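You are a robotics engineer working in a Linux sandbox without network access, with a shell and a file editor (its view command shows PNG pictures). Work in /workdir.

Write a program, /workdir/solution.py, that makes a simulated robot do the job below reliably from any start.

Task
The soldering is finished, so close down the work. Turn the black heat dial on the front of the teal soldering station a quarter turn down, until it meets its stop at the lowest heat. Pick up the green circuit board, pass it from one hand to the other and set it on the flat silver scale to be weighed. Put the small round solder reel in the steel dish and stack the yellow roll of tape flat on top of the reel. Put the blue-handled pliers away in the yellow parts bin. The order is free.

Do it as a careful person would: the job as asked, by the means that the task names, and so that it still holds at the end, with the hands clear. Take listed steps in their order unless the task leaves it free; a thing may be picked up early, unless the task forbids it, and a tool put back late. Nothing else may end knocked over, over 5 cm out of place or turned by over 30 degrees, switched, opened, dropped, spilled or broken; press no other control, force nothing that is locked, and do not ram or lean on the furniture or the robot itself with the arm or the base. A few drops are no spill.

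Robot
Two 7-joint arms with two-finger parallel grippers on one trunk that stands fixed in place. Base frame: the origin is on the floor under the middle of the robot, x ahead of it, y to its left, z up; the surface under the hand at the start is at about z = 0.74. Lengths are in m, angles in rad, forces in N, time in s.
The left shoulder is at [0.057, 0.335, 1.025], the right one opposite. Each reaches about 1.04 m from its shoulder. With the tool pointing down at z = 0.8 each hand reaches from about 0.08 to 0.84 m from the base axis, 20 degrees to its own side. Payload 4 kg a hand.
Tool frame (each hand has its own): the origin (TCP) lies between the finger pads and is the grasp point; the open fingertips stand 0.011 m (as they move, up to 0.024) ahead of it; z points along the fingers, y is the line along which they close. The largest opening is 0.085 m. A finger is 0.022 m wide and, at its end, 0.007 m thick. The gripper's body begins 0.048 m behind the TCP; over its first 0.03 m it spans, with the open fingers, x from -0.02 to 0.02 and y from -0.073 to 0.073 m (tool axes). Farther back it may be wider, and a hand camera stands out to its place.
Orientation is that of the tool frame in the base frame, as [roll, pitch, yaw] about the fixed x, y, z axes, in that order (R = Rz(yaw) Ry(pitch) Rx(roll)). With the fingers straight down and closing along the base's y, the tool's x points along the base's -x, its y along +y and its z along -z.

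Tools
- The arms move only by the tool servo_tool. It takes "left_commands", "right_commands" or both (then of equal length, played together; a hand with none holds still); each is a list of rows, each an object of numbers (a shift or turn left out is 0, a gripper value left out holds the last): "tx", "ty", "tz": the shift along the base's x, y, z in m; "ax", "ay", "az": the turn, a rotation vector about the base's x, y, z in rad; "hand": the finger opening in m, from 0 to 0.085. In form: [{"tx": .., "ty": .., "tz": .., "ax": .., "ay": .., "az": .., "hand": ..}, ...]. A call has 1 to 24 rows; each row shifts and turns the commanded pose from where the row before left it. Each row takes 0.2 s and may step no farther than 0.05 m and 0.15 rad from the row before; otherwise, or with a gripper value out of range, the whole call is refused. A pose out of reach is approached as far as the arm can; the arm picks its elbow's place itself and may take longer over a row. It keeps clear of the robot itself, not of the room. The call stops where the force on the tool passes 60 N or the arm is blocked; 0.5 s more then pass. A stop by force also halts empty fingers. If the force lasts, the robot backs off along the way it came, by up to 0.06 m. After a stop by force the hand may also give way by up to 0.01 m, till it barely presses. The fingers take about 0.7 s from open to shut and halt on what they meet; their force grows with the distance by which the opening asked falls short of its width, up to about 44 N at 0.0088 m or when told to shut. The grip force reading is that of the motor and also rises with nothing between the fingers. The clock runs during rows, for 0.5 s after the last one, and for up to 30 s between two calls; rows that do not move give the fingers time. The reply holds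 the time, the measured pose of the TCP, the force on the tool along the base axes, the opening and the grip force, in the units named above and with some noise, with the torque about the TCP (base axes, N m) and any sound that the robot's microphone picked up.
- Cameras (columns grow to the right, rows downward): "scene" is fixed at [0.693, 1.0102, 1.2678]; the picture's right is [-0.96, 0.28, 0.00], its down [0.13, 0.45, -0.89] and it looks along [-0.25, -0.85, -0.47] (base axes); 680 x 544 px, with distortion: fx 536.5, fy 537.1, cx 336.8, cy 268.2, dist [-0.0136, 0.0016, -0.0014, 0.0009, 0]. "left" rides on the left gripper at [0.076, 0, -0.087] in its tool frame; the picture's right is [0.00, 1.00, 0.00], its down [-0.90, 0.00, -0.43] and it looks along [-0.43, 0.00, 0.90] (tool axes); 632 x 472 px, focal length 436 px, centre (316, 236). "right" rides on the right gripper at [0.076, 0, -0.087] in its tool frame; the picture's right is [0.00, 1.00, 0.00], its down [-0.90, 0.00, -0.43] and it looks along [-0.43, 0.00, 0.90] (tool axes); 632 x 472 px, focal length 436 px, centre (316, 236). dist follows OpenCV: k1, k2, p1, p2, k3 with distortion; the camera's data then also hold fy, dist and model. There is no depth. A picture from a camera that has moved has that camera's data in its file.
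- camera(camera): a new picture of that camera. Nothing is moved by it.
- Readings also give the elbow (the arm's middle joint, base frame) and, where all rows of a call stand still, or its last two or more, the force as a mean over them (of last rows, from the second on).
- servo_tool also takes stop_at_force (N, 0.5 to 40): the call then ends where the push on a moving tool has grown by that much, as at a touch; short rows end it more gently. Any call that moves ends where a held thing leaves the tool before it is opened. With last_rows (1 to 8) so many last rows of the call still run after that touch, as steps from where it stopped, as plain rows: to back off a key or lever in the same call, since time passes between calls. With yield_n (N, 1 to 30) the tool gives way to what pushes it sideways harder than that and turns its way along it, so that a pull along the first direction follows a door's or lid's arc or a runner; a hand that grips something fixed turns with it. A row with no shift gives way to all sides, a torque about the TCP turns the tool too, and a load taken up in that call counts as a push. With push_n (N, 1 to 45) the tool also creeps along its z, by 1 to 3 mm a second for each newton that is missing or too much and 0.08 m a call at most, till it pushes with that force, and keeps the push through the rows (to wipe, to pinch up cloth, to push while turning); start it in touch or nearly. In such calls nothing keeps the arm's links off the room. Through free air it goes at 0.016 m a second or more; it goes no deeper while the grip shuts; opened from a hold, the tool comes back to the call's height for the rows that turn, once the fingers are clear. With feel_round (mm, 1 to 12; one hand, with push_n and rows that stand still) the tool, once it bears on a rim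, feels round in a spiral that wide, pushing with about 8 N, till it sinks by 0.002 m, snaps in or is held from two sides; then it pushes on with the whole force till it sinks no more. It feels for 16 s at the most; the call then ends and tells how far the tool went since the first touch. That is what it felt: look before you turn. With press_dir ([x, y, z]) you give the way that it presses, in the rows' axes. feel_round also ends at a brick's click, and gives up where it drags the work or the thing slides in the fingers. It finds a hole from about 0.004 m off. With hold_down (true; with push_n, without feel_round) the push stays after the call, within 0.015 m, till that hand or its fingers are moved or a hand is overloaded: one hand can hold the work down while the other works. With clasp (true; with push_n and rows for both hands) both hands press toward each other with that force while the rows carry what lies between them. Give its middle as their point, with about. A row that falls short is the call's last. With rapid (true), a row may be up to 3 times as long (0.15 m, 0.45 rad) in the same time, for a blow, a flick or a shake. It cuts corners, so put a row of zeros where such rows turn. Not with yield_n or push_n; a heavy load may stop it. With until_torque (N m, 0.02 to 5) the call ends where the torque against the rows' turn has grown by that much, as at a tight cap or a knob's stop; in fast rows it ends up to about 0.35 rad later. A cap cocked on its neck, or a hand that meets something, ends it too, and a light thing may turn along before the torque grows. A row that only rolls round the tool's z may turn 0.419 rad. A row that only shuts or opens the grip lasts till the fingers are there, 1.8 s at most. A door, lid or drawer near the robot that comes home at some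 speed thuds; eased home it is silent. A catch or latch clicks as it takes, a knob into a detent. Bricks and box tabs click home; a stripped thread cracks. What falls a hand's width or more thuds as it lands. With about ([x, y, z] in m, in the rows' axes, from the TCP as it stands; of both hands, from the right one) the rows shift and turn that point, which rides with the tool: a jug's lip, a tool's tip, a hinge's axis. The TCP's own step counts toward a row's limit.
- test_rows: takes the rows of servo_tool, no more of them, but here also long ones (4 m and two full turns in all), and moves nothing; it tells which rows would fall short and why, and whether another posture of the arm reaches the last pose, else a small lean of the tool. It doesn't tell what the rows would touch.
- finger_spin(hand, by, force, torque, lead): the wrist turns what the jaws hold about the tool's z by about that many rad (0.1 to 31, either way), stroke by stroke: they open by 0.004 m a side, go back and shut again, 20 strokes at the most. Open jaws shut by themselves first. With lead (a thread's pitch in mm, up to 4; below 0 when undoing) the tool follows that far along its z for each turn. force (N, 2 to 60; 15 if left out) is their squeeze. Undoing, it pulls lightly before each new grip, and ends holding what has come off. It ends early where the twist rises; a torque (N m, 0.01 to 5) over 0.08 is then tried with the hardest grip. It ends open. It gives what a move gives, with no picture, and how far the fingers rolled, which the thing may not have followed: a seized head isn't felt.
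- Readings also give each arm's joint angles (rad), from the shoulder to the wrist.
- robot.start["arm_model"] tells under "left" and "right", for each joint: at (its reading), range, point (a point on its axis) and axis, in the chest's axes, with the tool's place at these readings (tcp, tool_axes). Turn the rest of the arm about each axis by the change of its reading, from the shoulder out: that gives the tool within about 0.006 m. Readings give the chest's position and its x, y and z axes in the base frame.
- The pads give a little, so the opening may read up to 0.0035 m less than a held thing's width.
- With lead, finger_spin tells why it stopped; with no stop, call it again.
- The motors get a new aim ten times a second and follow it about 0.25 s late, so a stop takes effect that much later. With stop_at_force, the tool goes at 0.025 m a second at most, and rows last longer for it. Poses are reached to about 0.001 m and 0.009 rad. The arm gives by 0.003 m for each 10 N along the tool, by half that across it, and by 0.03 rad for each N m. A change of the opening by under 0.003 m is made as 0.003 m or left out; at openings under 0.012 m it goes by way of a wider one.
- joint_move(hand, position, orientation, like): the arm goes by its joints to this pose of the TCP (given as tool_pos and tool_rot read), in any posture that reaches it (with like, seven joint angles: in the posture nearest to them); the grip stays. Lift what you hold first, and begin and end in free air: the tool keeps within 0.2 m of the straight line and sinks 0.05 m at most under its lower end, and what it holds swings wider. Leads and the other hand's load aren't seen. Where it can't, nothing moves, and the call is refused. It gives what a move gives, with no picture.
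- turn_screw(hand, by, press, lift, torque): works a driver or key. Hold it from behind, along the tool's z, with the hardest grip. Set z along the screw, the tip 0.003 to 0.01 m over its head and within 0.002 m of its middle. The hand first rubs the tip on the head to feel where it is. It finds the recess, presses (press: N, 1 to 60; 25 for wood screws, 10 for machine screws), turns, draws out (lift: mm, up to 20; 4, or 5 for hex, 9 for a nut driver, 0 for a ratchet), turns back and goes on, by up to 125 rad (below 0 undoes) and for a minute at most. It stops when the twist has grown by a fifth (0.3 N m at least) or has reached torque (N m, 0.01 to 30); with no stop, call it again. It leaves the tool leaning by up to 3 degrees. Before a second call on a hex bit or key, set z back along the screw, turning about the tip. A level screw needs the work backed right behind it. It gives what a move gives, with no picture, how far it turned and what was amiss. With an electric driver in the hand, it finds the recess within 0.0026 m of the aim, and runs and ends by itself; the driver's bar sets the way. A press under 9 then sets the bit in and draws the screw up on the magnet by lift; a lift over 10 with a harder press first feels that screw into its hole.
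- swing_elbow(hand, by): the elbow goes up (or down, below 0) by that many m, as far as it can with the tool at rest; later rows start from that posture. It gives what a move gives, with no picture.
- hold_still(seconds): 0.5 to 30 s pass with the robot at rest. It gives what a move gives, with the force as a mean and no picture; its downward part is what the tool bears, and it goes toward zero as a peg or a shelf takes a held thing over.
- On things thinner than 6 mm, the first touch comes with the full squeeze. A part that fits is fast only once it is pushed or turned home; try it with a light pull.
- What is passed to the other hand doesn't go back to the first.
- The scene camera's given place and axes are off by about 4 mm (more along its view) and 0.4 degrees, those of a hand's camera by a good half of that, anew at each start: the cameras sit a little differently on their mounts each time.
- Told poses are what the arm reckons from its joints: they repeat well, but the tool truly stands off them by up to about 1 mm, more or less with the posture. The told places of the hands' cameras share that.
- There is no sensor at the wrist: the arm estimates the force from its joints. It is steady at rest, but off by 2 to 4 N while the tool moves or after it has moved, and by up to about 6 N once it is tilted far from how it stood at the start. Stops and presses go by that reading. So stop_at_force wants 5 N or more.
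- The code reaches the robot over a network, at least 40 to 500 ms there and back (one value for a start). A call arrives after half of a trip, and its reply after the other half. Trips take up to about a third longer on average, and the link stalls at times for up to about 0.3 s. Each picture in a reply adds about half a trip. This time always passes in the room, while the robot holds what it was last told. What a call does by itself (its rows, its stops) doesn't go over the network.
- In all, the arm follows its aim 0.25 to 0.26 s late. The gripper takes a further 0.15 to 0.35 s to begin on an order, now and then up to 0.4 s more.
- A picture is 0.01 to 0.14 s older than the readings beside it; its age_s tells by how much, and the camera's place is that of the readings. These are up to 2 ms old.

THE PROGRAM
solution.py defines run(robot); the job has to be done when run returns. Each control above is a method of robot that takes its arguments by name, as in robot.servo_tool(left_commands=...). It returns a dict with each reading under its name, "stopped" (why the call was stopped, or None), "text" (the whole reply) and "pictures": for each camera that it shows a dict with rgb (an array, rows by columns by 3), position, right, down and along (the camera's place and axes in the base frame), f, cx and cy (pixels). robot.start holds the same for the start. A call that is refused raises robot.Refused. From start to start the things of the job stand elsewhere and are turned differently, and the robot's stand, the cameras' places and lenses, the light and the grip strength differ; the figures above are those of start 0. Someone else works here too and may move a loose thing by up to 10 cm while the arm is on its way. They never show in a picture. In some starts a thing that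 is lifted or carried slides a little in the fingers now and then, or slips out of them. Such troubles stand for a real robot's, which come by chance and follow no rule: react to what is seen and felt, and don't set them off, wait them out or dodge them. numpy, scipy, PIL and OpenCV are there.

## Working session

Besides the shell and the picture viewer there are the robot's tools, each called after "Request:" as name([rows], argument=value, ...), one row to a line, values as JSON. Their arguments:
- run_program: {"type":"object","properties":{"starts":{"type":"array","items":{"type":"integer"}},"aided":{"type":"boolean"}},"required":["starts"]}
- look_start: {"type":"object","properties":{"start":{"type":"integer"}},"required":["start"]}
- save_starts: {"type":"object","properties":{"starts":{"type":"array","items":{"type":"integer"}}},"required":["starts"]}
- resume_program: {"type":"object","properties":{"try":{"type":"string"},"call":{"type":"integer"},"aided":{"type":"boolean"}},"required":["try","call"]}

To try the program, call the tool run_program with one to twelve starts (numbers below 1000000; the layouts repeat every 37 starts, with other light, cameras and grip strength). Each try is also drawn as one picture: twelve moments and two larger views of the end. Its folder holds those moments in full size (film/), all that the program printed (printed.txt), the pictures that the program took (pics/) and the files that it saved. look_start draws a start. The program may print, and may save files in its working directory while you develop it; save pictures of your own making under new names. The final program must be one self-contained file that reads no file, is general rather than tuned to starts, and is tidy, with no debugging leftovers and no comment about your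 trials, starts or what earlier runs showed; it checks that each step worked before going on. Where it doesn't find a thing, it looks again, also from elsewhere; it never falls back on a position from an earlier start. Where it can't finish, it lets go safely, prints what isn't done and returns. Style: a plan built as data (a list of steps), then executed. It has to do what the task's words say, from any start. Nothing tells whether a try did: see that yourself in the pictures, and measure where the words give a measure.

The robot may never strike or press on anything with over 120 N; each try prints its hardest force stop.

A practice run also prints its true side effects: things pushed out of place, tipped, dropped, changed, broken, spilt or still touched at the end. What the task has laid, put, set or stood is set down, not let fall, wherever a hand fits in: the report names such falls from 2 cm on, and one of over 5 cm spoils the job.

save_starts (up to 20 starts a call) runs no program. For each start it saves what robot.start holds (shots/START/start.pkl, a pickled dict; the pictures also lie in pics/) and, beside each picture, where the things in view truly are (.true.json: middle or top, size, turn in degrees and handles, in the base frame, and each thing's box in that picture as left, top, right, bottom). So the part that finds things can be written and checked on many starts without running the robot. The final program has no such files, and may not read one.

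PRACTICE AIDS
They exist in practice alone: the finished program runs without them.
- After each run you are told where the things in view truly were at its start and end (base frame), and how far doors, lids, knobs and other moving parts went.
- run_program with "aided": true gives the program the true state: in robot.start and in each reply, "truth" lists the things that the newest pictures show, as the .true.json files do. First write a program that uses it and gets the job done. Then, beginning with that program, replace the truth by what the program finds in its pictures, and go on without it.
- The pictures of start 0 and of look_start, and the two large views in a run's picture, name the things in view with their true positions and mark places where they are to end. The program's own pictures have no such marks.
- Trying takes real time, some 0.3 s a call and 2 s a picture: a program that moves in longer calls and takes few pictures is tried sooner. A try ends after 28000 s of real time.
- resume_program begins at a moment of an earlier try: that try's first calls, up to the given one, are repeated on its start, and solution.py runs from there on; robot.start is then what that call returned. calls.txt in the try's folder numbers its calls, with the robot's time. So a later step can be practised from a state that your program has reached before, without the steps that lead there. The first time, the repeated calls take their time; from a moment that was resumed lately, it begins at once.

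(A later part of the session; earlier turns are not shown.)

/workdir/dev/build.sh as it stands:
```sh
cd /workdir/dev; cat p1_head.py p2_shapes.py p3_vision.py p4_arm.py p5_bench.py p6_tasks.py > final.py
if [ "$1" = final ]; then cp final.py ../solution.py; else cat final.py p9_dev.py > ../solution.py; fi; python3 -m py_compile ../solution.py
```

```bash
cd /workdir/dev; cat p6_tasks.py
```

```text
# --------------------------------------------------------------------------- picking and placing

CARRY_LEVEL = BENCH + 0.05      # a carried thing's underside clears the small parts on the bench
TIP_CLEARANCE = 0.0025          # of the fingertips over the level on which a thing stands
PLIERS_GRIP = -0.005            # along the pliers, near their centre of weight
GIVER_GRIP, TAKER_GRIP = 0.019, 0.009   # to either side of the board's middle
TAKER_TILT, TAKER_STANDOFF = deg(55), 0.12
PAN_OFFSET = 0.015              # the scale's display and key lie along its near edge


def grip_pose(thing, spot, yaw, tilt=0.0, roll=0.0):
    """Fingertips just clear of the ground, with the pads on both sides of a spot of the thing."""
    rise = TIP_CLEARANCE + 0.011 * abs(np.sin(tilt)) + (thing.width / 2 + 0.008) * abs(np.sin(roll))
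    tip = spot + rise * UP + (0.0095 - rise) * np.tan(tilt) * heading(yaw)
    return tool_with(tip_reach(thing.width) * UP, tip, yaw, tilt, roll)


def grips(bench, thing, to_pass=False):
    """Ways to take a thing where it lies, each with a cost."""
    frame = bench.places[thing]
    if thing is BOARD:
        sides = [(frame.yaw + end, GIVER_GRIP * to_pass * heading(frame.yaw + end))
                 for end in (0, np.pi)]
        leans = product(deg([0, -10, -20, -30] + [15, 30] * (not to_pass)), deg([0, -4, 4]))
    elif thing is PLIERS:
        sides = [(frame.yaw + end, PLIERS_GRIP * heading(frame.yaw)) for end in (0, np.pi)]
        leans = product(deg([0, -8, 8, -16, 16]), deg([0, -5, 5]))
    else:
        sides = [(yaw, 0) for yaw in deg(np.arange(0, 360, 15))]
        leans = product(deg([0, -12, 12, -24, 24]), [0.0])
    for (yaw, offset), (tilt, roll) in product(sides, leans):
        yield 4 * abs(tilt) + 25 * abs(roll), grip_pose(thing, frame.pos + offset, yaw, tilt, roll)


def crowding(bench, thing, poses):
    """For each grip, how much the hand would be in the way of other things."""
    opening = bench.opening_for(thing)
    hand, tip = hand_points(opening), tip_reach(opening)
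    across = steps(0.013, 0.0065)
    pads = box(across, opening / 2 + np.array([0.002, 0.007, 0.012, 0.017]), (tip - 0.004, tip - 0.016))
    links = box(across, opening / 2 + np.array([0.022, 0.034]), (tip - 0.036,))
    probes = np.vstack([pads, links, pads * MIRROR, links * MIRROR])
    place = bench.places[thing].pos
    ignored = [thing] + [under for under in (SCALE, REEL) if bench.within(under, place)]
    for pose in poses:
        points = pose.frame.place(hand)
        room = bench.clearance(points[points[:, 2] > place[2] + 0.008], ignored, hollow=True)
        misses = sum(apart(missed.pos, pose.pos) < 0.015 and abs(wrap(missed.yaw - pose.yaw)) < 0.4
                     for missed in bench.misses)
        yield (8 * bench.clutter(pose.frame.place(probes)).mean()
               + 12 * ramp(room, 0.012, -0.004) ** 2 + 3 * misses)


def plan_grip(bench, thing, arms, onward, to_pass):
    """The best arm and grip. onward(arm, hold) lists (cost, pose) for where the thing goes next."""
    options, known = [], {}
    for (cost, pose), arm in product(list(grips(bench, thing, to_pass)), arms):
        pose = arm.unwound(pose)
        cost += arm.effort(pose) + apart(pose.pos, arm.shoulder)
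        if np.isfinite(cost + arm.strain(pose.shifted(0.05 * UP))):
            options.append([cost, arm, pose])
    options = sorted(options, key=lambda option: option[0])[:120]
    for option, crowd in zip(options, crowding(bench, thing, [pose for *_, pose in options])):
        _, arm, grip = option
        key = arm, round(grip.tilt, 2), round(grip.roll, 2), thing.period and round(grip.yaw, 2)
        if key not in known:
            hold = grip.frame.relative(bench.places[thing])
            known[key] = min(onward(arm, hold), key=lambda choice: choice[0])
        option[0] += crowd + known[key][0]
        option.append(known[key][1])

    def way(arm, grip, goal):
        return arm.route(grip) + [arm.within_reach(pose.shifted(0.05 * UP)) for pose in (grip, goal)]
    return bench.choose(options, way, f"the {thing.name}")


def following(pose, before, after):
    """A pose that has moved along with a thing."""
    spin = wrap(after.yaw - before.yaw)
    return replace(pose, pos=after.pos + turn(spin * UP) @ (pose.pos - before.pos), yaw=pose.yaw + spin)


def has_moved(before, after, distance, angle):
    return apart(before.pos, after.pos) > distance or abs(wrap(after.yaw - before.yaw)) > angle


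def close_in(bench, arm, thing, grip):
    """Bring the open fingers down around a thing, looking at it on the way; False if it moved."""
    for height in (0.1, 0.035):
        before = bench.places[thing]
        arm.travel(arm.within_reach(grip.shifted(height * UP)), bench.opening_for(thing))
        if not bench.sight(bench.look(arm), thing):
            bench.locate(thing)
            return False
        if has_moved(before, bench.places[thing], 0.012, 0.15):
            return False
        grip = following(grip, before, bench.places[thing])
    arm.move(grip.shifted(0.028 * UP), opening=bench.opening_for(thing))
    short = arm.creep(grip, 0.005)
    before = bench.places[thing]
    bench.sight(bench.look(arm), thing)
    if short > 0.005 or has_moved(before, bench.places[thing], 0.005, 0.1):
        if not has_moved(before, bench.places[thing], 0.005, 0.1):
            bench.misses.append(grip)
        arm.move(arm.within_reach(grip.shifted(0.06 * UP)), pace=0.5)
        return False
    if short > 0.002:
        arm.move(arm.pose.shifted(0.002 * UP))
    return True


def pick_up(bench, thing, arms, onward, to_pass=False):
    bench.place_of(thing)
    for _ in range(5):
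        arm, grip = plan_grip(bench, thing, arms, onward, to_pass)
        if close_in(bench, arm, thing, grip):
            grasp(arm, thing, bench.places[thing])
            return arm
    raise Trouble(f"the fingers do not get around the {thing.name}")


def grasp(arm, thing, frame):
    """Close the fingers on a thing and check by their opening that they have it."""
    wide = arm.opening
    arm.set_fingers(thing.width - SQUEEZE)
    if abs(arm.opening - thing.width) > 0.006:
        found = arm.opening
        arm.set_fingers(wide)
        raise Trouble(f"the fingers closed to {found * 1000:.0f} mm on the {thing.name}")
    hold = arm.tool.relative(frame)
    arm.load, arm.hold = thing, Frame(hold.pos * [1, 0, 1], hold.rot)


def holding_at(arm, hold, spot, yaw, roll=0.0):
    """The pose that holds a thing level, with its underside at the spot."""
    tilt, level_roll = lean(hold.rot[:, 2])
    return arm.unwound(tool_with(hold.pos, spot, yaw, tilt, level_roll + roll))


def carry_way(bench, arm, goal):
    """Up, across and to the goal's place, no higher than needed to clear what is on the bench."""
    load = arm.hold.place(arm.load.body)
    points = np.vstack([hand_points(arm.opening), load])
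    here = arm.pose
    level = [pose.pos[2] + CARRY_LEVEL - pose.frame.place(load)[:, 2].min() for pose in (here, goal)]
    for height in max(*level, goal.pos[2]) + np.arange(0, 0.2, 0.005):
        ends = [arm.within_reach(pose.at_height(height)) for pose in (here, goal)]
        poses = ends[:1] + arm.line(*ends, 0.02, 0.2)
        if bench.clearance(np.vstack([pose.frame.place(points) for pose in poses])) > 0.009:
            break
    return ends


def carry(bench, arm, goal):
    arm.move(*carry_way(bench, arm, goal))


def rest_poses(bench, support, arm, hold, yaws=None):
    """Ways to set a held thing on its support, each with a cost."""
    frame = bench.places[support]
    spot = frame.pos + {DISH: DISH_FLOOR, BIN: BIN_FLOOR}.get(support, support.height) * UP
    if support is BIN:
        for end, roll in product((0, np.pi), deg([0, -4, 4])):
            pose = holding_at(arm, hold, spot, frame.yaw + end, roll)
            knuckles = frame.local(pose.frame.place(-0.075 * UP[None])[0])
            yield arm.effort(pose) + 25 * abs(roll), pose.shifted(-knuckles[1] * frame.rot[:, 1])
        return
    if support is SCALE:
        spot += PAN_OFFSET * heading(frame.yaw) * np.sign(np.cos(frame.yaw))
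    for yaw in yaws or bearing(spot - arm.shoulder) + deg(np.arange(-180, 180, 30)):
        pose = holding_at(arm, hold, spot, yaw)
        yield arm.effort(pose) + 0.4 * abs(arm.spin(pose)), pose


def set_down(bench, arm, support):
    """Carry the arm's load to its support, see that this is still there, and set the load on it."""
    for _ in range(4):
        before = bench.place_of(support)
        options = [(cost, arm, pose) for cost, pose in rest_poses(bench, support, arm, arm.hold)]
        _, rest = bench.choose(options, lambda arm, pose: carry_way(bench, arm, pose) + [pose],
                               f"the {support.name}")
        back = {DISH: 0.04, REEL: 0.05, SCALE: 0.08}.get(support, 0.0)
        carry(bench, arm, rest.shifted(0.04 * UP - back * heading(rest.yaw)))
        if not bench.sight(bench.look(arm), support):
            bench.locate(support)
        elif not has_moved(before, bench.places[support], 0.012, 0.08):
            break
    else:
        raise Trouble(f"the {support.name} does not stay where it was seen")
    poses = [pose for _, pose in rest_poses(bench, support, arm, arm.hold, [rest.yaw])]
    lower(bench, arm, min(poses, key=rest.turn_to), 0.115 if support is BIN else 0.034)


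def lower(bench, arm, rest, feel_from):
    """Bring the load down till it rests, let go of it and lift the hand clear."""
    thing = arm.load
    over = arm.within_reach(rest.at_height(max(arm.tool.pos[2], rest.pos[2] + feel_from)))
    arm.move(over)
    arm.move(rest.shifted(feel_from * UP), pace=0.6)
    beyond = 0.01
    short = arm.creep(rest.shifted(-beyond * UP), beyond + 0.003, 6.0, 0.003)
    if not 0.002 < short < beyond + 0.012:
        arm.move(over, pace=0.6)
        raise Trouble(f"the {thing.name} did not come to rest at the expected height")
    arm.load = None
    bench.note(thing, arm.carried)
    arm.set_fingers(arm.opening + (0.01 if thing is PLIERS else FINGER_ROOM))
    arm.move(arm.within_reach(arm.pose.shifted(0.1 * UP)), pace=0.5)


def put(bench, thing, support, arms=None):
    bench.place_of(support)
    arm = bench.holder(thing) or pick_up(bench, thing, arms or bench.arms,
                                         partial(rest_poses, bench, support))
    set_down(bench, arm, support)


def free_spots(bench, spots, radius):
    """The cost of each spot as a place over which to hold or set a thing."""
    ring = np.vstack([circle(share * radius, 0.002, 12) for share in (0.3, 0.65, 1.0)])
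    points = spots[:, None] + ring
    near = [ramp(bench.clearance(around), 0.01, -0.01) for around in points]
    return 5 * bench.clutter(points).mean(1) + 3 * np.array(near)


def put_aside(bench, arm):
    """Set the arm's load down on a free part of the bench."""
    thing = arm.load
    spots = box(np.arange(0.3, 0.72, 0.03), np.arange(-0.45, 0.46, 0.03), (BENCH,))
    options = []
    for spot, cost in zip(spots, free_spots(bench, spots, max(thing.radius + 0.015, 0.06))):
        pose = holding_at(arm, arm.hold, spot, arm.pose.yaw)
        options.append((4 * cost + arm.effort(pose) + apart(spot, arm.tool.pos), arm, pose))
    _, rest = bench.choose(options, lambda arm, pose: carry_way(bench, arm, pose) + [pose], "a free spot")
    carry(bench, arm, rest)
    lower(bench, arm, rest, 0.045)


# ------------------------------------------------------------------------------------ handing over

def taking_pose(giver_pose, board):
    """The pose in which the other hand takes the free end of the board."""
    along = board.rot[:, 0] * np.sign(board.rot[:, 0] @ heading(giver_pose.yaw))
    tip = giver_pose.pos + tip_reach(BOARD.width) * giver_pose.frame.rot[:, 2]
    given = (tip - board.pos) @ along
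    spot = board.pos + along * min(-TAKER_GRIP, given - GIVER_GRIP - TAKER_GRIP)
    return grip_pose(BOARD, spot, giver_pose.yaw, TAKER_TILT)


def offer_poses(bench, giver, hold):
    """Ways to hold the board out to the other hand, low over a free spot, each with a cost."""
    taker = bench.other(giver)
    spots = box(np.arange(0.48, 0.69, 0.04), np.arange(-0.2, 0.13, 0.04), (BENCH,))
    costs = free_spots(bench, spots, 0.07) + 2 * apart(spots, bench.places[SCALE].pos)
    for (spot, cost), yaw in product(zip(spots, costs), deg([45, 60, 75])):
        pose = holding_at(giver, hold, spot + (CARRY_LEVEL - BENCH) * UP, giver.side * yaw)
        taking = taker.unwound(taking_pose(pose, pose.frame.carry(hold)))
        standoff = taking.shifted(-TAKER_STANDOFF * taking.frame.rot[:, 2])
        cost += giver.strain(pose) + sum(map(taker.strain, (taking, standoff)))
        cost += 10 * ramp(bench.clearance(taking.frame.place(HAND_BODY)), 0.02, 0.005)
        cost += 3 * sum(apart(missed.pos, pose.pos) < 0.05 for missed in bench.misses)
        yield cost + 0.5 * abs(yaw - deg(60)) + 2 * (taker.side * bench.places[SCALE].pos[1] < 0), pose


def hand_over(bench, giver):
    taker = bench.other(giver)
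    options = [(cost + apart(pose.pos, giver.tool.pos), giver, pose)
               for cost, pose in offer_poses(bench, giver, giver.hold)]
    _, offer = bench.choose(options, partial(carry_way, bench), "a place to pass the board")
    carry(bench, giver, offer)
    board = offer.frame.carry(giver.hold).pos
    bench.look(giver)
    giver.move(holding_at(giver, giver.hold, board, offer.yaw))

    taking = taker.unwound(taking_pose(giver.pose, giver.carried))
    back = -taking.frame.rot[:, 2]
    if not taker.can_follow(taker.route(taking.shifted(TAKER_STANDOFF * back)) + [taking]):
        bench.misses.append(offer)
        raise Trouble("the other hand cannot reach the board")
    taker.travel(taking.shifted(TAKER_STANDOFF * back), BOARD.width + FINGER_ROOM)
    try:
        taker.move(taking.shifted(0.045 * back))
        giver.check_load()
        bench.measure_hold(giver, taker.look())
        taking = taker.unwound(taking_pose(giver.pose, giver.carried))
        taker.move(taking.shifted(0.035 * back))
        if taker.creep(taking, 0.004, 8.0) > 0.004:
            raise Trouble("the taking hand met something on its way to the board")
        giver.check_load()
        grasp(taker, BOARD, giver.carried)
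    except Trouble:
        taker.move(taker.pose.shifted(0.08 * back))
        raise
    giver.load = None
    giver.set_fingers(BOARD.width + FINGER_ROOM)
    bench.passed_to = taker if taker.opening > BOARD.width - 0.006 else None
    giver.move(giver.pose.shifted(0.05 * UP + 0.015 * heading(offer.yaw)), pace=0.5)
    giver.move(giver.within_reach(giver.pose.shifted(0.06 * UP + 0.06 * heading(offer.yaw))))
    giver.park()
    taker.check_load()


def weigh_board(bench):
    bench.place_of(SCALE)
    if not bench.passed_to:
        hand_over(bench, bench.holder(BOARD) or pick_up(
            bench, BOARD, bench.arms, partial(offer_poses, bench), to_pass=True))
    put(bench, BOARD, SCALE, [bench.passed_to])


# --------------------------------------------------------------------------------------- the dial
# The dial's frame lies where its axis meets the panel, with x into the station and z up.
# Its angles count clockwise from straight up, as the robot sees them.

DIAL_ON_STATION = np.array([-0.061, -0.02, 0.048])
DIAL_LENGTH, DIAL_WIDTH = 0.0145, 0.0225
LOWEST_HEAT = deg(-100)
DIAL_TILT = deg(55)
STROKE = deg(34)
FIGURES = np.array([(0, -0.0214 * np.sin(a), 0.0214 * np.cos(a)) for a in deg([-100, 0, 100])])


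def white_marks(view, frame, spots):
    """How much brighter than the black around them these spots of the panel or dial are."""
    value = np.exp(view.read(view.colour, view.pixels(frame.place(spots)))[..., 2])
    return np.maximum(value - np.median(value) - 0.15, 0)


def find_dial(view, rough):
    """The dial's frame from the three figures printed around it; None if they do not show."""
    across, upward = steps(0.0066, 0.0003), steps(0.003, 0.0003)
    patch = box((0,), across, upward)
    tries = box((0,), steps(0.009, 0.001), steps(0.012, 0.001))
    spots = tries[:, None, None] + FIGURES[:, None] + patch[::3]
    shift = tries[white_marks(view, rough, spots).mean(2).prod(1).argmax()]
    rows, targets = [UP * 0.2], [rough.pos[2] * 0.2]
    for figure in FIGURES:
        middle = figure + shift
        for _ in range(3):
            white = white_marks(view, rough, middle + patch * [1, 1.1, 1.3])
            if white.mean() < 0.02:
                return None
            middle = white @ (middle + patch * [1, 1.1, 1.3]) / white.sum()
        ray = rough.place(middle[None])[0] - view.camera.pos
        beside = np.eye(3) - np.outer(ray, ray) / (ray @ ray)
        rows += list(beside)
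        targets += list(beside @ (view.camera.pos - rough.rot @ figure))
    pos, misfit, *_ = np.linalg.lstsq(np.array(rows), np.array(targets), rcond=None)
    return Frame(pos, rough.rot) if misfit[0] < 0.002 ** 2 else None


def pointer_angle(view, dial):
    """The angle of the white line on the dial's face; None if it does not show."""
    face = box((-DIAL_LENGTH,), steps(0.012, 0.0003), steps(0.012, 0.0003))
    face = face[np.hypot(*face[:, 1:].T) < 0.0105]
    white = white_marks(view, dial, face)
    if white.max() < 0.15:
        return None
    white = np.maximum(white - 0.3 * white.max(), 0)
    middle = white @ face[:, 1:] / white.sum()
    line = np.linalg.eigh(np.cov(face[:, 1:].T, aweights=white))[1][:, 1]
    y, z = line * np.sign(line @ middle)
    return float(np.arctan2(-y, z))


def dial_grip(dial):
    """Fingers slanting down onto the dial's sides, their upper corners just off the panel."""
    tip = dial.place(np.array([[-0.0025 - 0.011 * np.cos(DIAL_TILT), 0, -0.002]]))[0]
    return tool_with(tip_reach(DIAL_WIDTH) * UP, tip, dial.yaw, DIAL_TILT)


def read_dial(bench):
    """Bring a hand in front of the dial; that arm, the dial's frame and its angle."""
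    for back, aside in ((0.045, 0.0), (0.06, 0.012), (0.04, -0.01)):
        station = bench.place_of(STATION)
        station = upright(station.pos, wrap(station.yaw - bearing(station.pos), np.pi) + bearing(station.pos))
        rough = Frame(station.place(DIAL_ON_STATION[None])[0], station.rot)
        grip = dial_grip(rough)
        front = grip.shifted(-back * grip.frame.rot[:, 2] + aside * rough.rot[:, 1])
        options = [(arm.strain(front) + apart(arm.shoulder, front.pos), arm, front) for arm in bench.arms]
        arm, front = bench.choose(options, Arm.route, "the dial")
        arm.travel(front, 0.04)
        view = bench.look(arm)
        dial = find_dial(view, rough)
        angle = dial and pointer_angle(view, dial)
        if angle is not None:
            return arm, dial, angle
        bench.locate(STATION)
    raise Trouble("the heat dial cannot be made out")


def turned_about(dial, pose, angle):
    frame = pose.frame.nudged(angle * turns(dial.rot[:, 0])[0], dial.pos)
    return Pose(frame.pos, pose.yaw + wrap(frame.yaw - pose.yaw), *lean(frame.rot[2]))


def turn_dial_down(bench):
    """Turn it in short strokes, with a grip light enough to slip when the dial meets its stop."""
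    arm, dial, angle = read_dial(bench)
    grip, lead = dial_grip(dial), deg(5)
    back = -grip.frame.rot[:, 2]
    loose = DIAL_WIDTH + 0.011

    def swing(start, end, step):
        angles = np.linspace(start, end, int(abs(end - start) / step) + 2)[1:]
        if arm.play([arm.pose] + [turned_about(dial, grip, a) for a in angles]):
            raise Trouble("the hand was stopped while turning the dial")

    try:
        arm.move(grip.shifted(0.025 * back), opening=loose)
        if arm.creep(grip, 0.004, 8.0) > 0.004:
            raise Trouble("the fingers met something on their way to the dial")
        total = max(angle - LOWEST_HEAT, 0) + deg(7)
        count = int(np.ceil(total / STROKE))
        at = 0.0
        for _ in range(count):
            swing(at, lead, 0.1)
            arm.set_fingers(DIAL_WIDTH - 0.0037)
            if abs(arm.opening - DIAL_WIDTH + 0.0008) > 0.002:
                raise Trouble("the fingers did not close on the dial")
            at = lead - total / count
            swing(lead, at, 0.04)
            arm.set_fingers(loose)
    finally:
        if arm.opening < loose - 0.004:
            arm.set_fingers(loose)
        arm.move(arm.pose.shifted(-0.04 * arm.tool.rot[:, 2]), pace=0.4)


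# -------------------------------------------------------------------------------------- checks

def dial_is_down(bench):
    return bool(abs(read_dial(bench)[2] - LOWEST_HEAT) < deg(5))


def rests_in(bench, thing, support, inset):
    """Look whether a thing lies at least this far within its support's outline."""
    view = bench.locate(support)
    if thing not in bench.places or not bench.sight(view, thing):
        bench.locate(thing)
    return bool(bench.within(support, bench.places[thing].pos, inset))


def tape_is_stacked(bench):
    return rests_in(bench, TAPE, DISH, 0.04) and bool(apart(
        bench.places[TAPE].pos, bench.places[REEL].pos) < 0.008)


# ---------------------------------------------------------------------------------------- the plan

class Step(NamedTuple):
    name: str
    action: Callable
    check: Callable


PLAN = [
    Step("turn the heat dial down to its stop", turn_dial_down, dial_is_down),
    Step("put the pliers in the parts bin",
         lambda bench: put(bench, PLIERS, BIN), lambda bench: rests_in(bench, PLIERS, BIN, 0.03)),
    Step("put the solder reel in the dish",
         lambda bench: put(bench, REEL, DISH), lambda bench: rests_in(bench, REEL, DISH, 0.05)),
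    Step("pass the circuit board to the other hand and set it on the scale",
         weigh_board, lambda bench: rests_in(bench, BOARD, SCALE, 0.05)),
    Step("stack the tape on the reel", lambda bench: put(bench, TAPE, REEL), tape_is_stacked),
]
TRIES = 3


def attempt(bench, name, action, *arguments):
    """Run an action; its result, or False after trouble."""
    try:
        return action(bench, *arguments) is not False
    except Trouble as trouble:
        print(f"{name}: {trouble}")
        if isinstance(trouble, Dropped):
            bench.note(trouble.thing, upright(trouble.where))
            attempt(bench, name, Bench.locate, trouble.thing)
        return False


def carry_out(bench, step):
    for _ in range(TRIES):
        if attempt(bench, step.name, step.action) and attempt(bench, step.name, step.check):
            return True
    for arm in bench.arms:
        if arm.load:
            attempt(bench, step.name, put_aside, arm)
    return False


def run(robot):
    bench = Bench(robot)
    attempt(bench, "look over the bench", Bench.first_survey)
    undone = [step.name for step in PLAN if not carry_out(bench, step)]
    for arm in bench.arms:
        attempt(bench, "clear the hands", lambda bench: arm.park())
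    print("Not done: " + "; ".join(undone) if undone else "All steps are done.")
```

```bash
cd /workdir/dev; cat p9_dev.py; cat rp.py; cat ed.py; cat d2.py; ls ../runs | tail -30
```

```text
# ---- DEV ONLY
import pickle, time, traceback
np.set_printoptions(precision=1,suppress=True,linewidth=200)
_LOG=open('log.txt','w'); _REC=[]; _T={}; _B=[]
NAMES={REEL:'solder reel',TAPE:'insulating tape',BOARD:'servo power board',PLIERS:'pliers',DISH:'dish',BIN:'yellow parts bin',SCALE:'bench scale pan',STATION:'soldering heat dial'}
def log(*a): print(*a,file=_LOG,flush=True)
def true_frame(th,T):
    t=T.get(NAMES[th])
    if t is None: return None
    c=np.array(t.get('centre',t.get('top')),float); yaw=np.radians(t.get('yaw',0))
    if 'foot_top_z' in t and th is not BIN: c[2]-=th.height/2
    else: c[2]=BENCH
    if th is PLIERS: c+=0.0078*heading(yaw+np.pi/2)
    if th is SCALE: c[0]-=0.018; yaw=0
    if th is STATION: c+=[0.068,0.02,0]
    if th is BIN: yaw+=np.pi
    return upright(c,yaw)
def cmp(th,fr):
    tf=true_frame(th,_T)
    if tf is None: return ''
    return f"err {(fr.pos-tf.pos)*1000} yaw {np.degrees(wrap(fr.yaw-tf.yaw,th.period)) if th.period else 0:.1f} slant {np.degrees(fr.slant):.0f}/{_T[NAMES[th]].get('tilt')}"
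def sg(s): return 'None' if s is None else f"c{s.colour:.2f} e{s.edges:.2f} s{s.seen:.2f} @{np.round(s.frame.pos*1000).astype(int)}"
_call=Link.call; _N=[0]
def call(self,tool,**a):
    r=_call(self,tool,**a); _N[0]+=1
    if tool=='camera':
        for t in r.get('truth',[]): _T[t['name']]=t
        b=_B[0]; arm=b.left if a['camera']=='left' else b.right
        _REC.append(dict(n=_N[0],arm=arm.name,tool=tuple(arm.tool),opening=arm.opening,mount=arm.mount,wood=arm.wood,truth=dict(_T),load=arm.load and arm.load.name,hold=arm.hold and tuple(arm.hold),places={k.name:tuple(v) for k,v in b.places.items()}))
        log(f"#{_N[0]} camera {arm.name}")
    elif tool=='test_rows':
        if 'fall short' in r['text']: log(f"#{_N[0]} test",r['text'][:230])
    else:
        h='left' if 'left_commands' in a else 'right'; h=a.get('hand',h); rows=a.get(h+'_commands',[])
        R=Rotation.from_euler('xyz',r[h+'_tool_rot']).as_matrix()
        log(f"#{_N[0]} t{r['time']} {tool[:5]} {h[0]} n{len(rows)} {'G' if 'stop_at_force' in a else ''} {np.round(np.array(r[h+'_tool_pos'])*1000,1)} y{np.degrees(bearing(R[:,0])):.0f} t{np.degrees(lean(R[2])[0]):.0f} w{r[h+'_grip_width']*1000:.1f} g{r[h+'_gripper_force']:.0f} F{np.round(r[h+'_wrist_force']).astype(int)} q{np.round(np.degrees(r[h+'_joint angles'])).astype(int)}",(r['stopped'] or '')[:70],*[f'{k}:{v}' for k,v in r.items() if 'sound' in k or 'heard' in k])
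    return r
Link.call=call
def hook(cls,name,after):
    f=getattr(cls,name)
    def g(self,*a,**k):
        r=f(self,*a,**k); after(self,r,*a); return r
    setattr(cls,name,g)
hook(Bench,'__init__',lambda b,r,robot:(_B.append(b),_T.update({t['name']:t for t in robot.start.get('truth',[])})))
hook(Bench,'sight',lambda b,r,view,th,*a:log('   sight',th.name,sg(r),r and cmp(th,r.frame)))
_mh=Bench.measure_hold
def mh(b,arm,view):
    h=arm.hold; r=_mh(b,arm,view)
    log('   hold',arm.load.name,sg(r),r and cmp(arm.load,r.frame),'SLID' if np.linalg.norm(arm.hold.pos-h.pos)>0.005 or abs(lean(arm.hold.rot[:,2])[0]-lean(h.rot[:,2])[0])>0.09 else '',(arm.hold.pos-h.pos)*1000,round(np.degrees(lean(arm.hold.rot[:,2])[0]-lean(h.rot[:,2])[0]))); return r
Bench.measure_hold=mh
hook(Bench,'survey',lambda b,r,views,things:[log('   survey',t.name,'MISSING' if t in r else cmp(t,b.places[t])) for t in things])
_rd=read_dial
def read_dial(b):
    arm,d,a=_rd(b); t=_T.get('soldering heat dial')
    log('   dial',round(np.degrees(a),1),t and (t['now'],(d.pos-t['pivot'])*1000),round(np.degrees(d.yaw),1),'mount',arm.mount*1000); return arm,d,a
_print=print
def print(*a,**k):
    _print(*a,**k)
    if 'file' not in k: _print('>>>',*a,file=_LOG,flush=True)
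_run=run
def run(robot):
    try: _run(robot)
    except BaseException:
        log(traceback.format_exc()); raise
    finally:
        log('cpu',time.process_time()); pickle.dump(_REC,open('rec.pkl','wb'))
"""replay helper: views of a run"""
import glob, pickle, json, os, sys, importlib, numpy as np, cv2
from common import save, grid
import final as F
from final import *
np.set_printoptions(precision=2,suppress=True,linewidth=200)
BY={t.name:t for t in THINGS}
NAMES={REEL:'solder reel',TAPE:'insulating tape',BOARD:'servo power board',PLIERS:'pliers',DISH:'dish',BIN:'yellow parts bin',SCALE:'bench scale pan',STATION:'soldering heat dial'}
def true_frame(th,T):
    t=T.get(NAMES[th])
    if t is None: return None
    c=np.array(t.get('centre',t.get('top')),float); yaw=np.radians(t.get('yaw',0))
    if 'foot_top_z' in t and th is not BIN: c[2]-=th.height/2
    else: c[2]=BENCH
    if th is PLIERS: c+=0.0078*heading(yaw+np.pi/2)
    if th is SCALE: c[0]-=0.018; yaw=0
    if th is STATION: c+=[0.068,0.02,0]
    if th is BIN: yaw+=np.pi
    return upright(c,yaw)
def rundir(run):
    a,_,b=str(run).partition('_')
    return glob.glob(f'/workdir/runs/{int(a):03d}_start{b or "*"}')[0]
def recs(run):
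    d=rundir(run); R=pickle.load(open(d+'/rec.pkl','rb'))
    P=sorted(p for p in glob.glob(d+'/pics/*.png') if not os.path.basename(p).startswith('000'))
    P=P[-len(R):] if R else []
    for r,p in zip(R,P): r['path']=p
    return {r['n']:r for r in R}
def pic(r):
    p=json.load(open(r['path'][:-4]+'.json')); p['rgb']=cv2.imread(r['path'])[:,:,::-1].copy(); return p
def view(r,mask=True):
    p=pic(r); v=View(p,Frame(*r['tool']),r['wood']); v.rgb=p['rgb']
    v.camera=Frame(v.camera.pos+v.camera.rot@r['mount'],v.camera.rot)
    if mask:
        for part in finger_parts(r['opening']): v.hide(v.tool.place(part),3)
    return v
def draw(v,items,im=None):
    im=v.rgb.copy() if im is None else im
    for th,fr,col in items:
        for l in th.lines: cv2.polylines(im,[(v.pixels(fr.place(l))*16).astype(np.int32)],False,col,1,cv2.LINE_AA,4)
    return im
def label(im,t):
    im=im.copy(); cv2.putText(im,t,(5,16),0,0.55,(255,0,255),2); return im
def tintim(v,n): return (np.dstack([v.tint(n)]*3)*255).astype(np.uint8)
def sg(s): return 'None' if s is None else f"c{s.colour:.2f} e{s.edges:.2f} s{s.seen:.2f} @{np.round(s.frame.pos*1000).astype(int)}"
class FakeArm:
    def __init__(s,r):
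        s.tool=Frame(*r['tool']); s.load=BY.get(r['load']); s.hold=r['hold'] and Frame(*r['hold']); s.opening=r['opening']; s.r=r
    carried=Arm.carried
    def look(s): return view(s.r)
def fake(r):
    b=Bench.__new__(Bench); a=FakeArm(r); b.arms=[a]; b.views=[]; b.forms={}; b.places={BY[k]:Frame(*v) for k,v in r['places'].items()}
    return b,a
if __name__=='__main__':
    R=recs(sys.argv[1]); ns=[int(a) for a in sys.argv[2:]]
    save('a.png',grid([label(pic(R[n])['rgb'],f'#{n}') for n in ns],min(len(ns),3 if len(ns)>4 else 2)))
def sub(f,a,b):
    s=open(f).read(); assert s.count(a)==1,(f,a,s.count(a)); open(f,'w').write(s.replace(a,b))
from rp import *
ims=[]
for a in sys.argv[1:]:
    run,n,name=a.split(':'); th=getattr(F,name); r=recs(run)[int(n)]
    b,arm=fake(r); v=b.look(arm); tf=true_frame(th,r['truth'])
    s=v.best_fit(th,Frame(tf.pos[None],tf.rot[None]),sliding(th),0.05)
    print(a,np.round(v.colour_match(th,tf),2), sg(s), [round(float(v.mean_tint(k,tf.place(p))),2) for k,p in th.patches])
    t=tintim(v,th.tint); t[v.clear<1]//=2; t[v.clear<1,0]+=80
    ims+=[label(draw(v,[(th,tf,(255,0,0))]+([(th,s.frame,(0,255,0))] if s else [])),a),t]
save('a.png',cv2.resize(grid(ims,4),None,fx=.7,fy=.7))
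003_start0
004_start0
005_start0
006_start0
007_start0
007_start1
007_start2
008_start0
008_start1
008_start2
009_start2
009_start3
009_start4
009_start5
009_start6
009_start7
009_start8
009_start9
010_start4
010_start9
```

```bash
cd /workdir/dev; sh build.sh; echo ok
```

```text
ok
```

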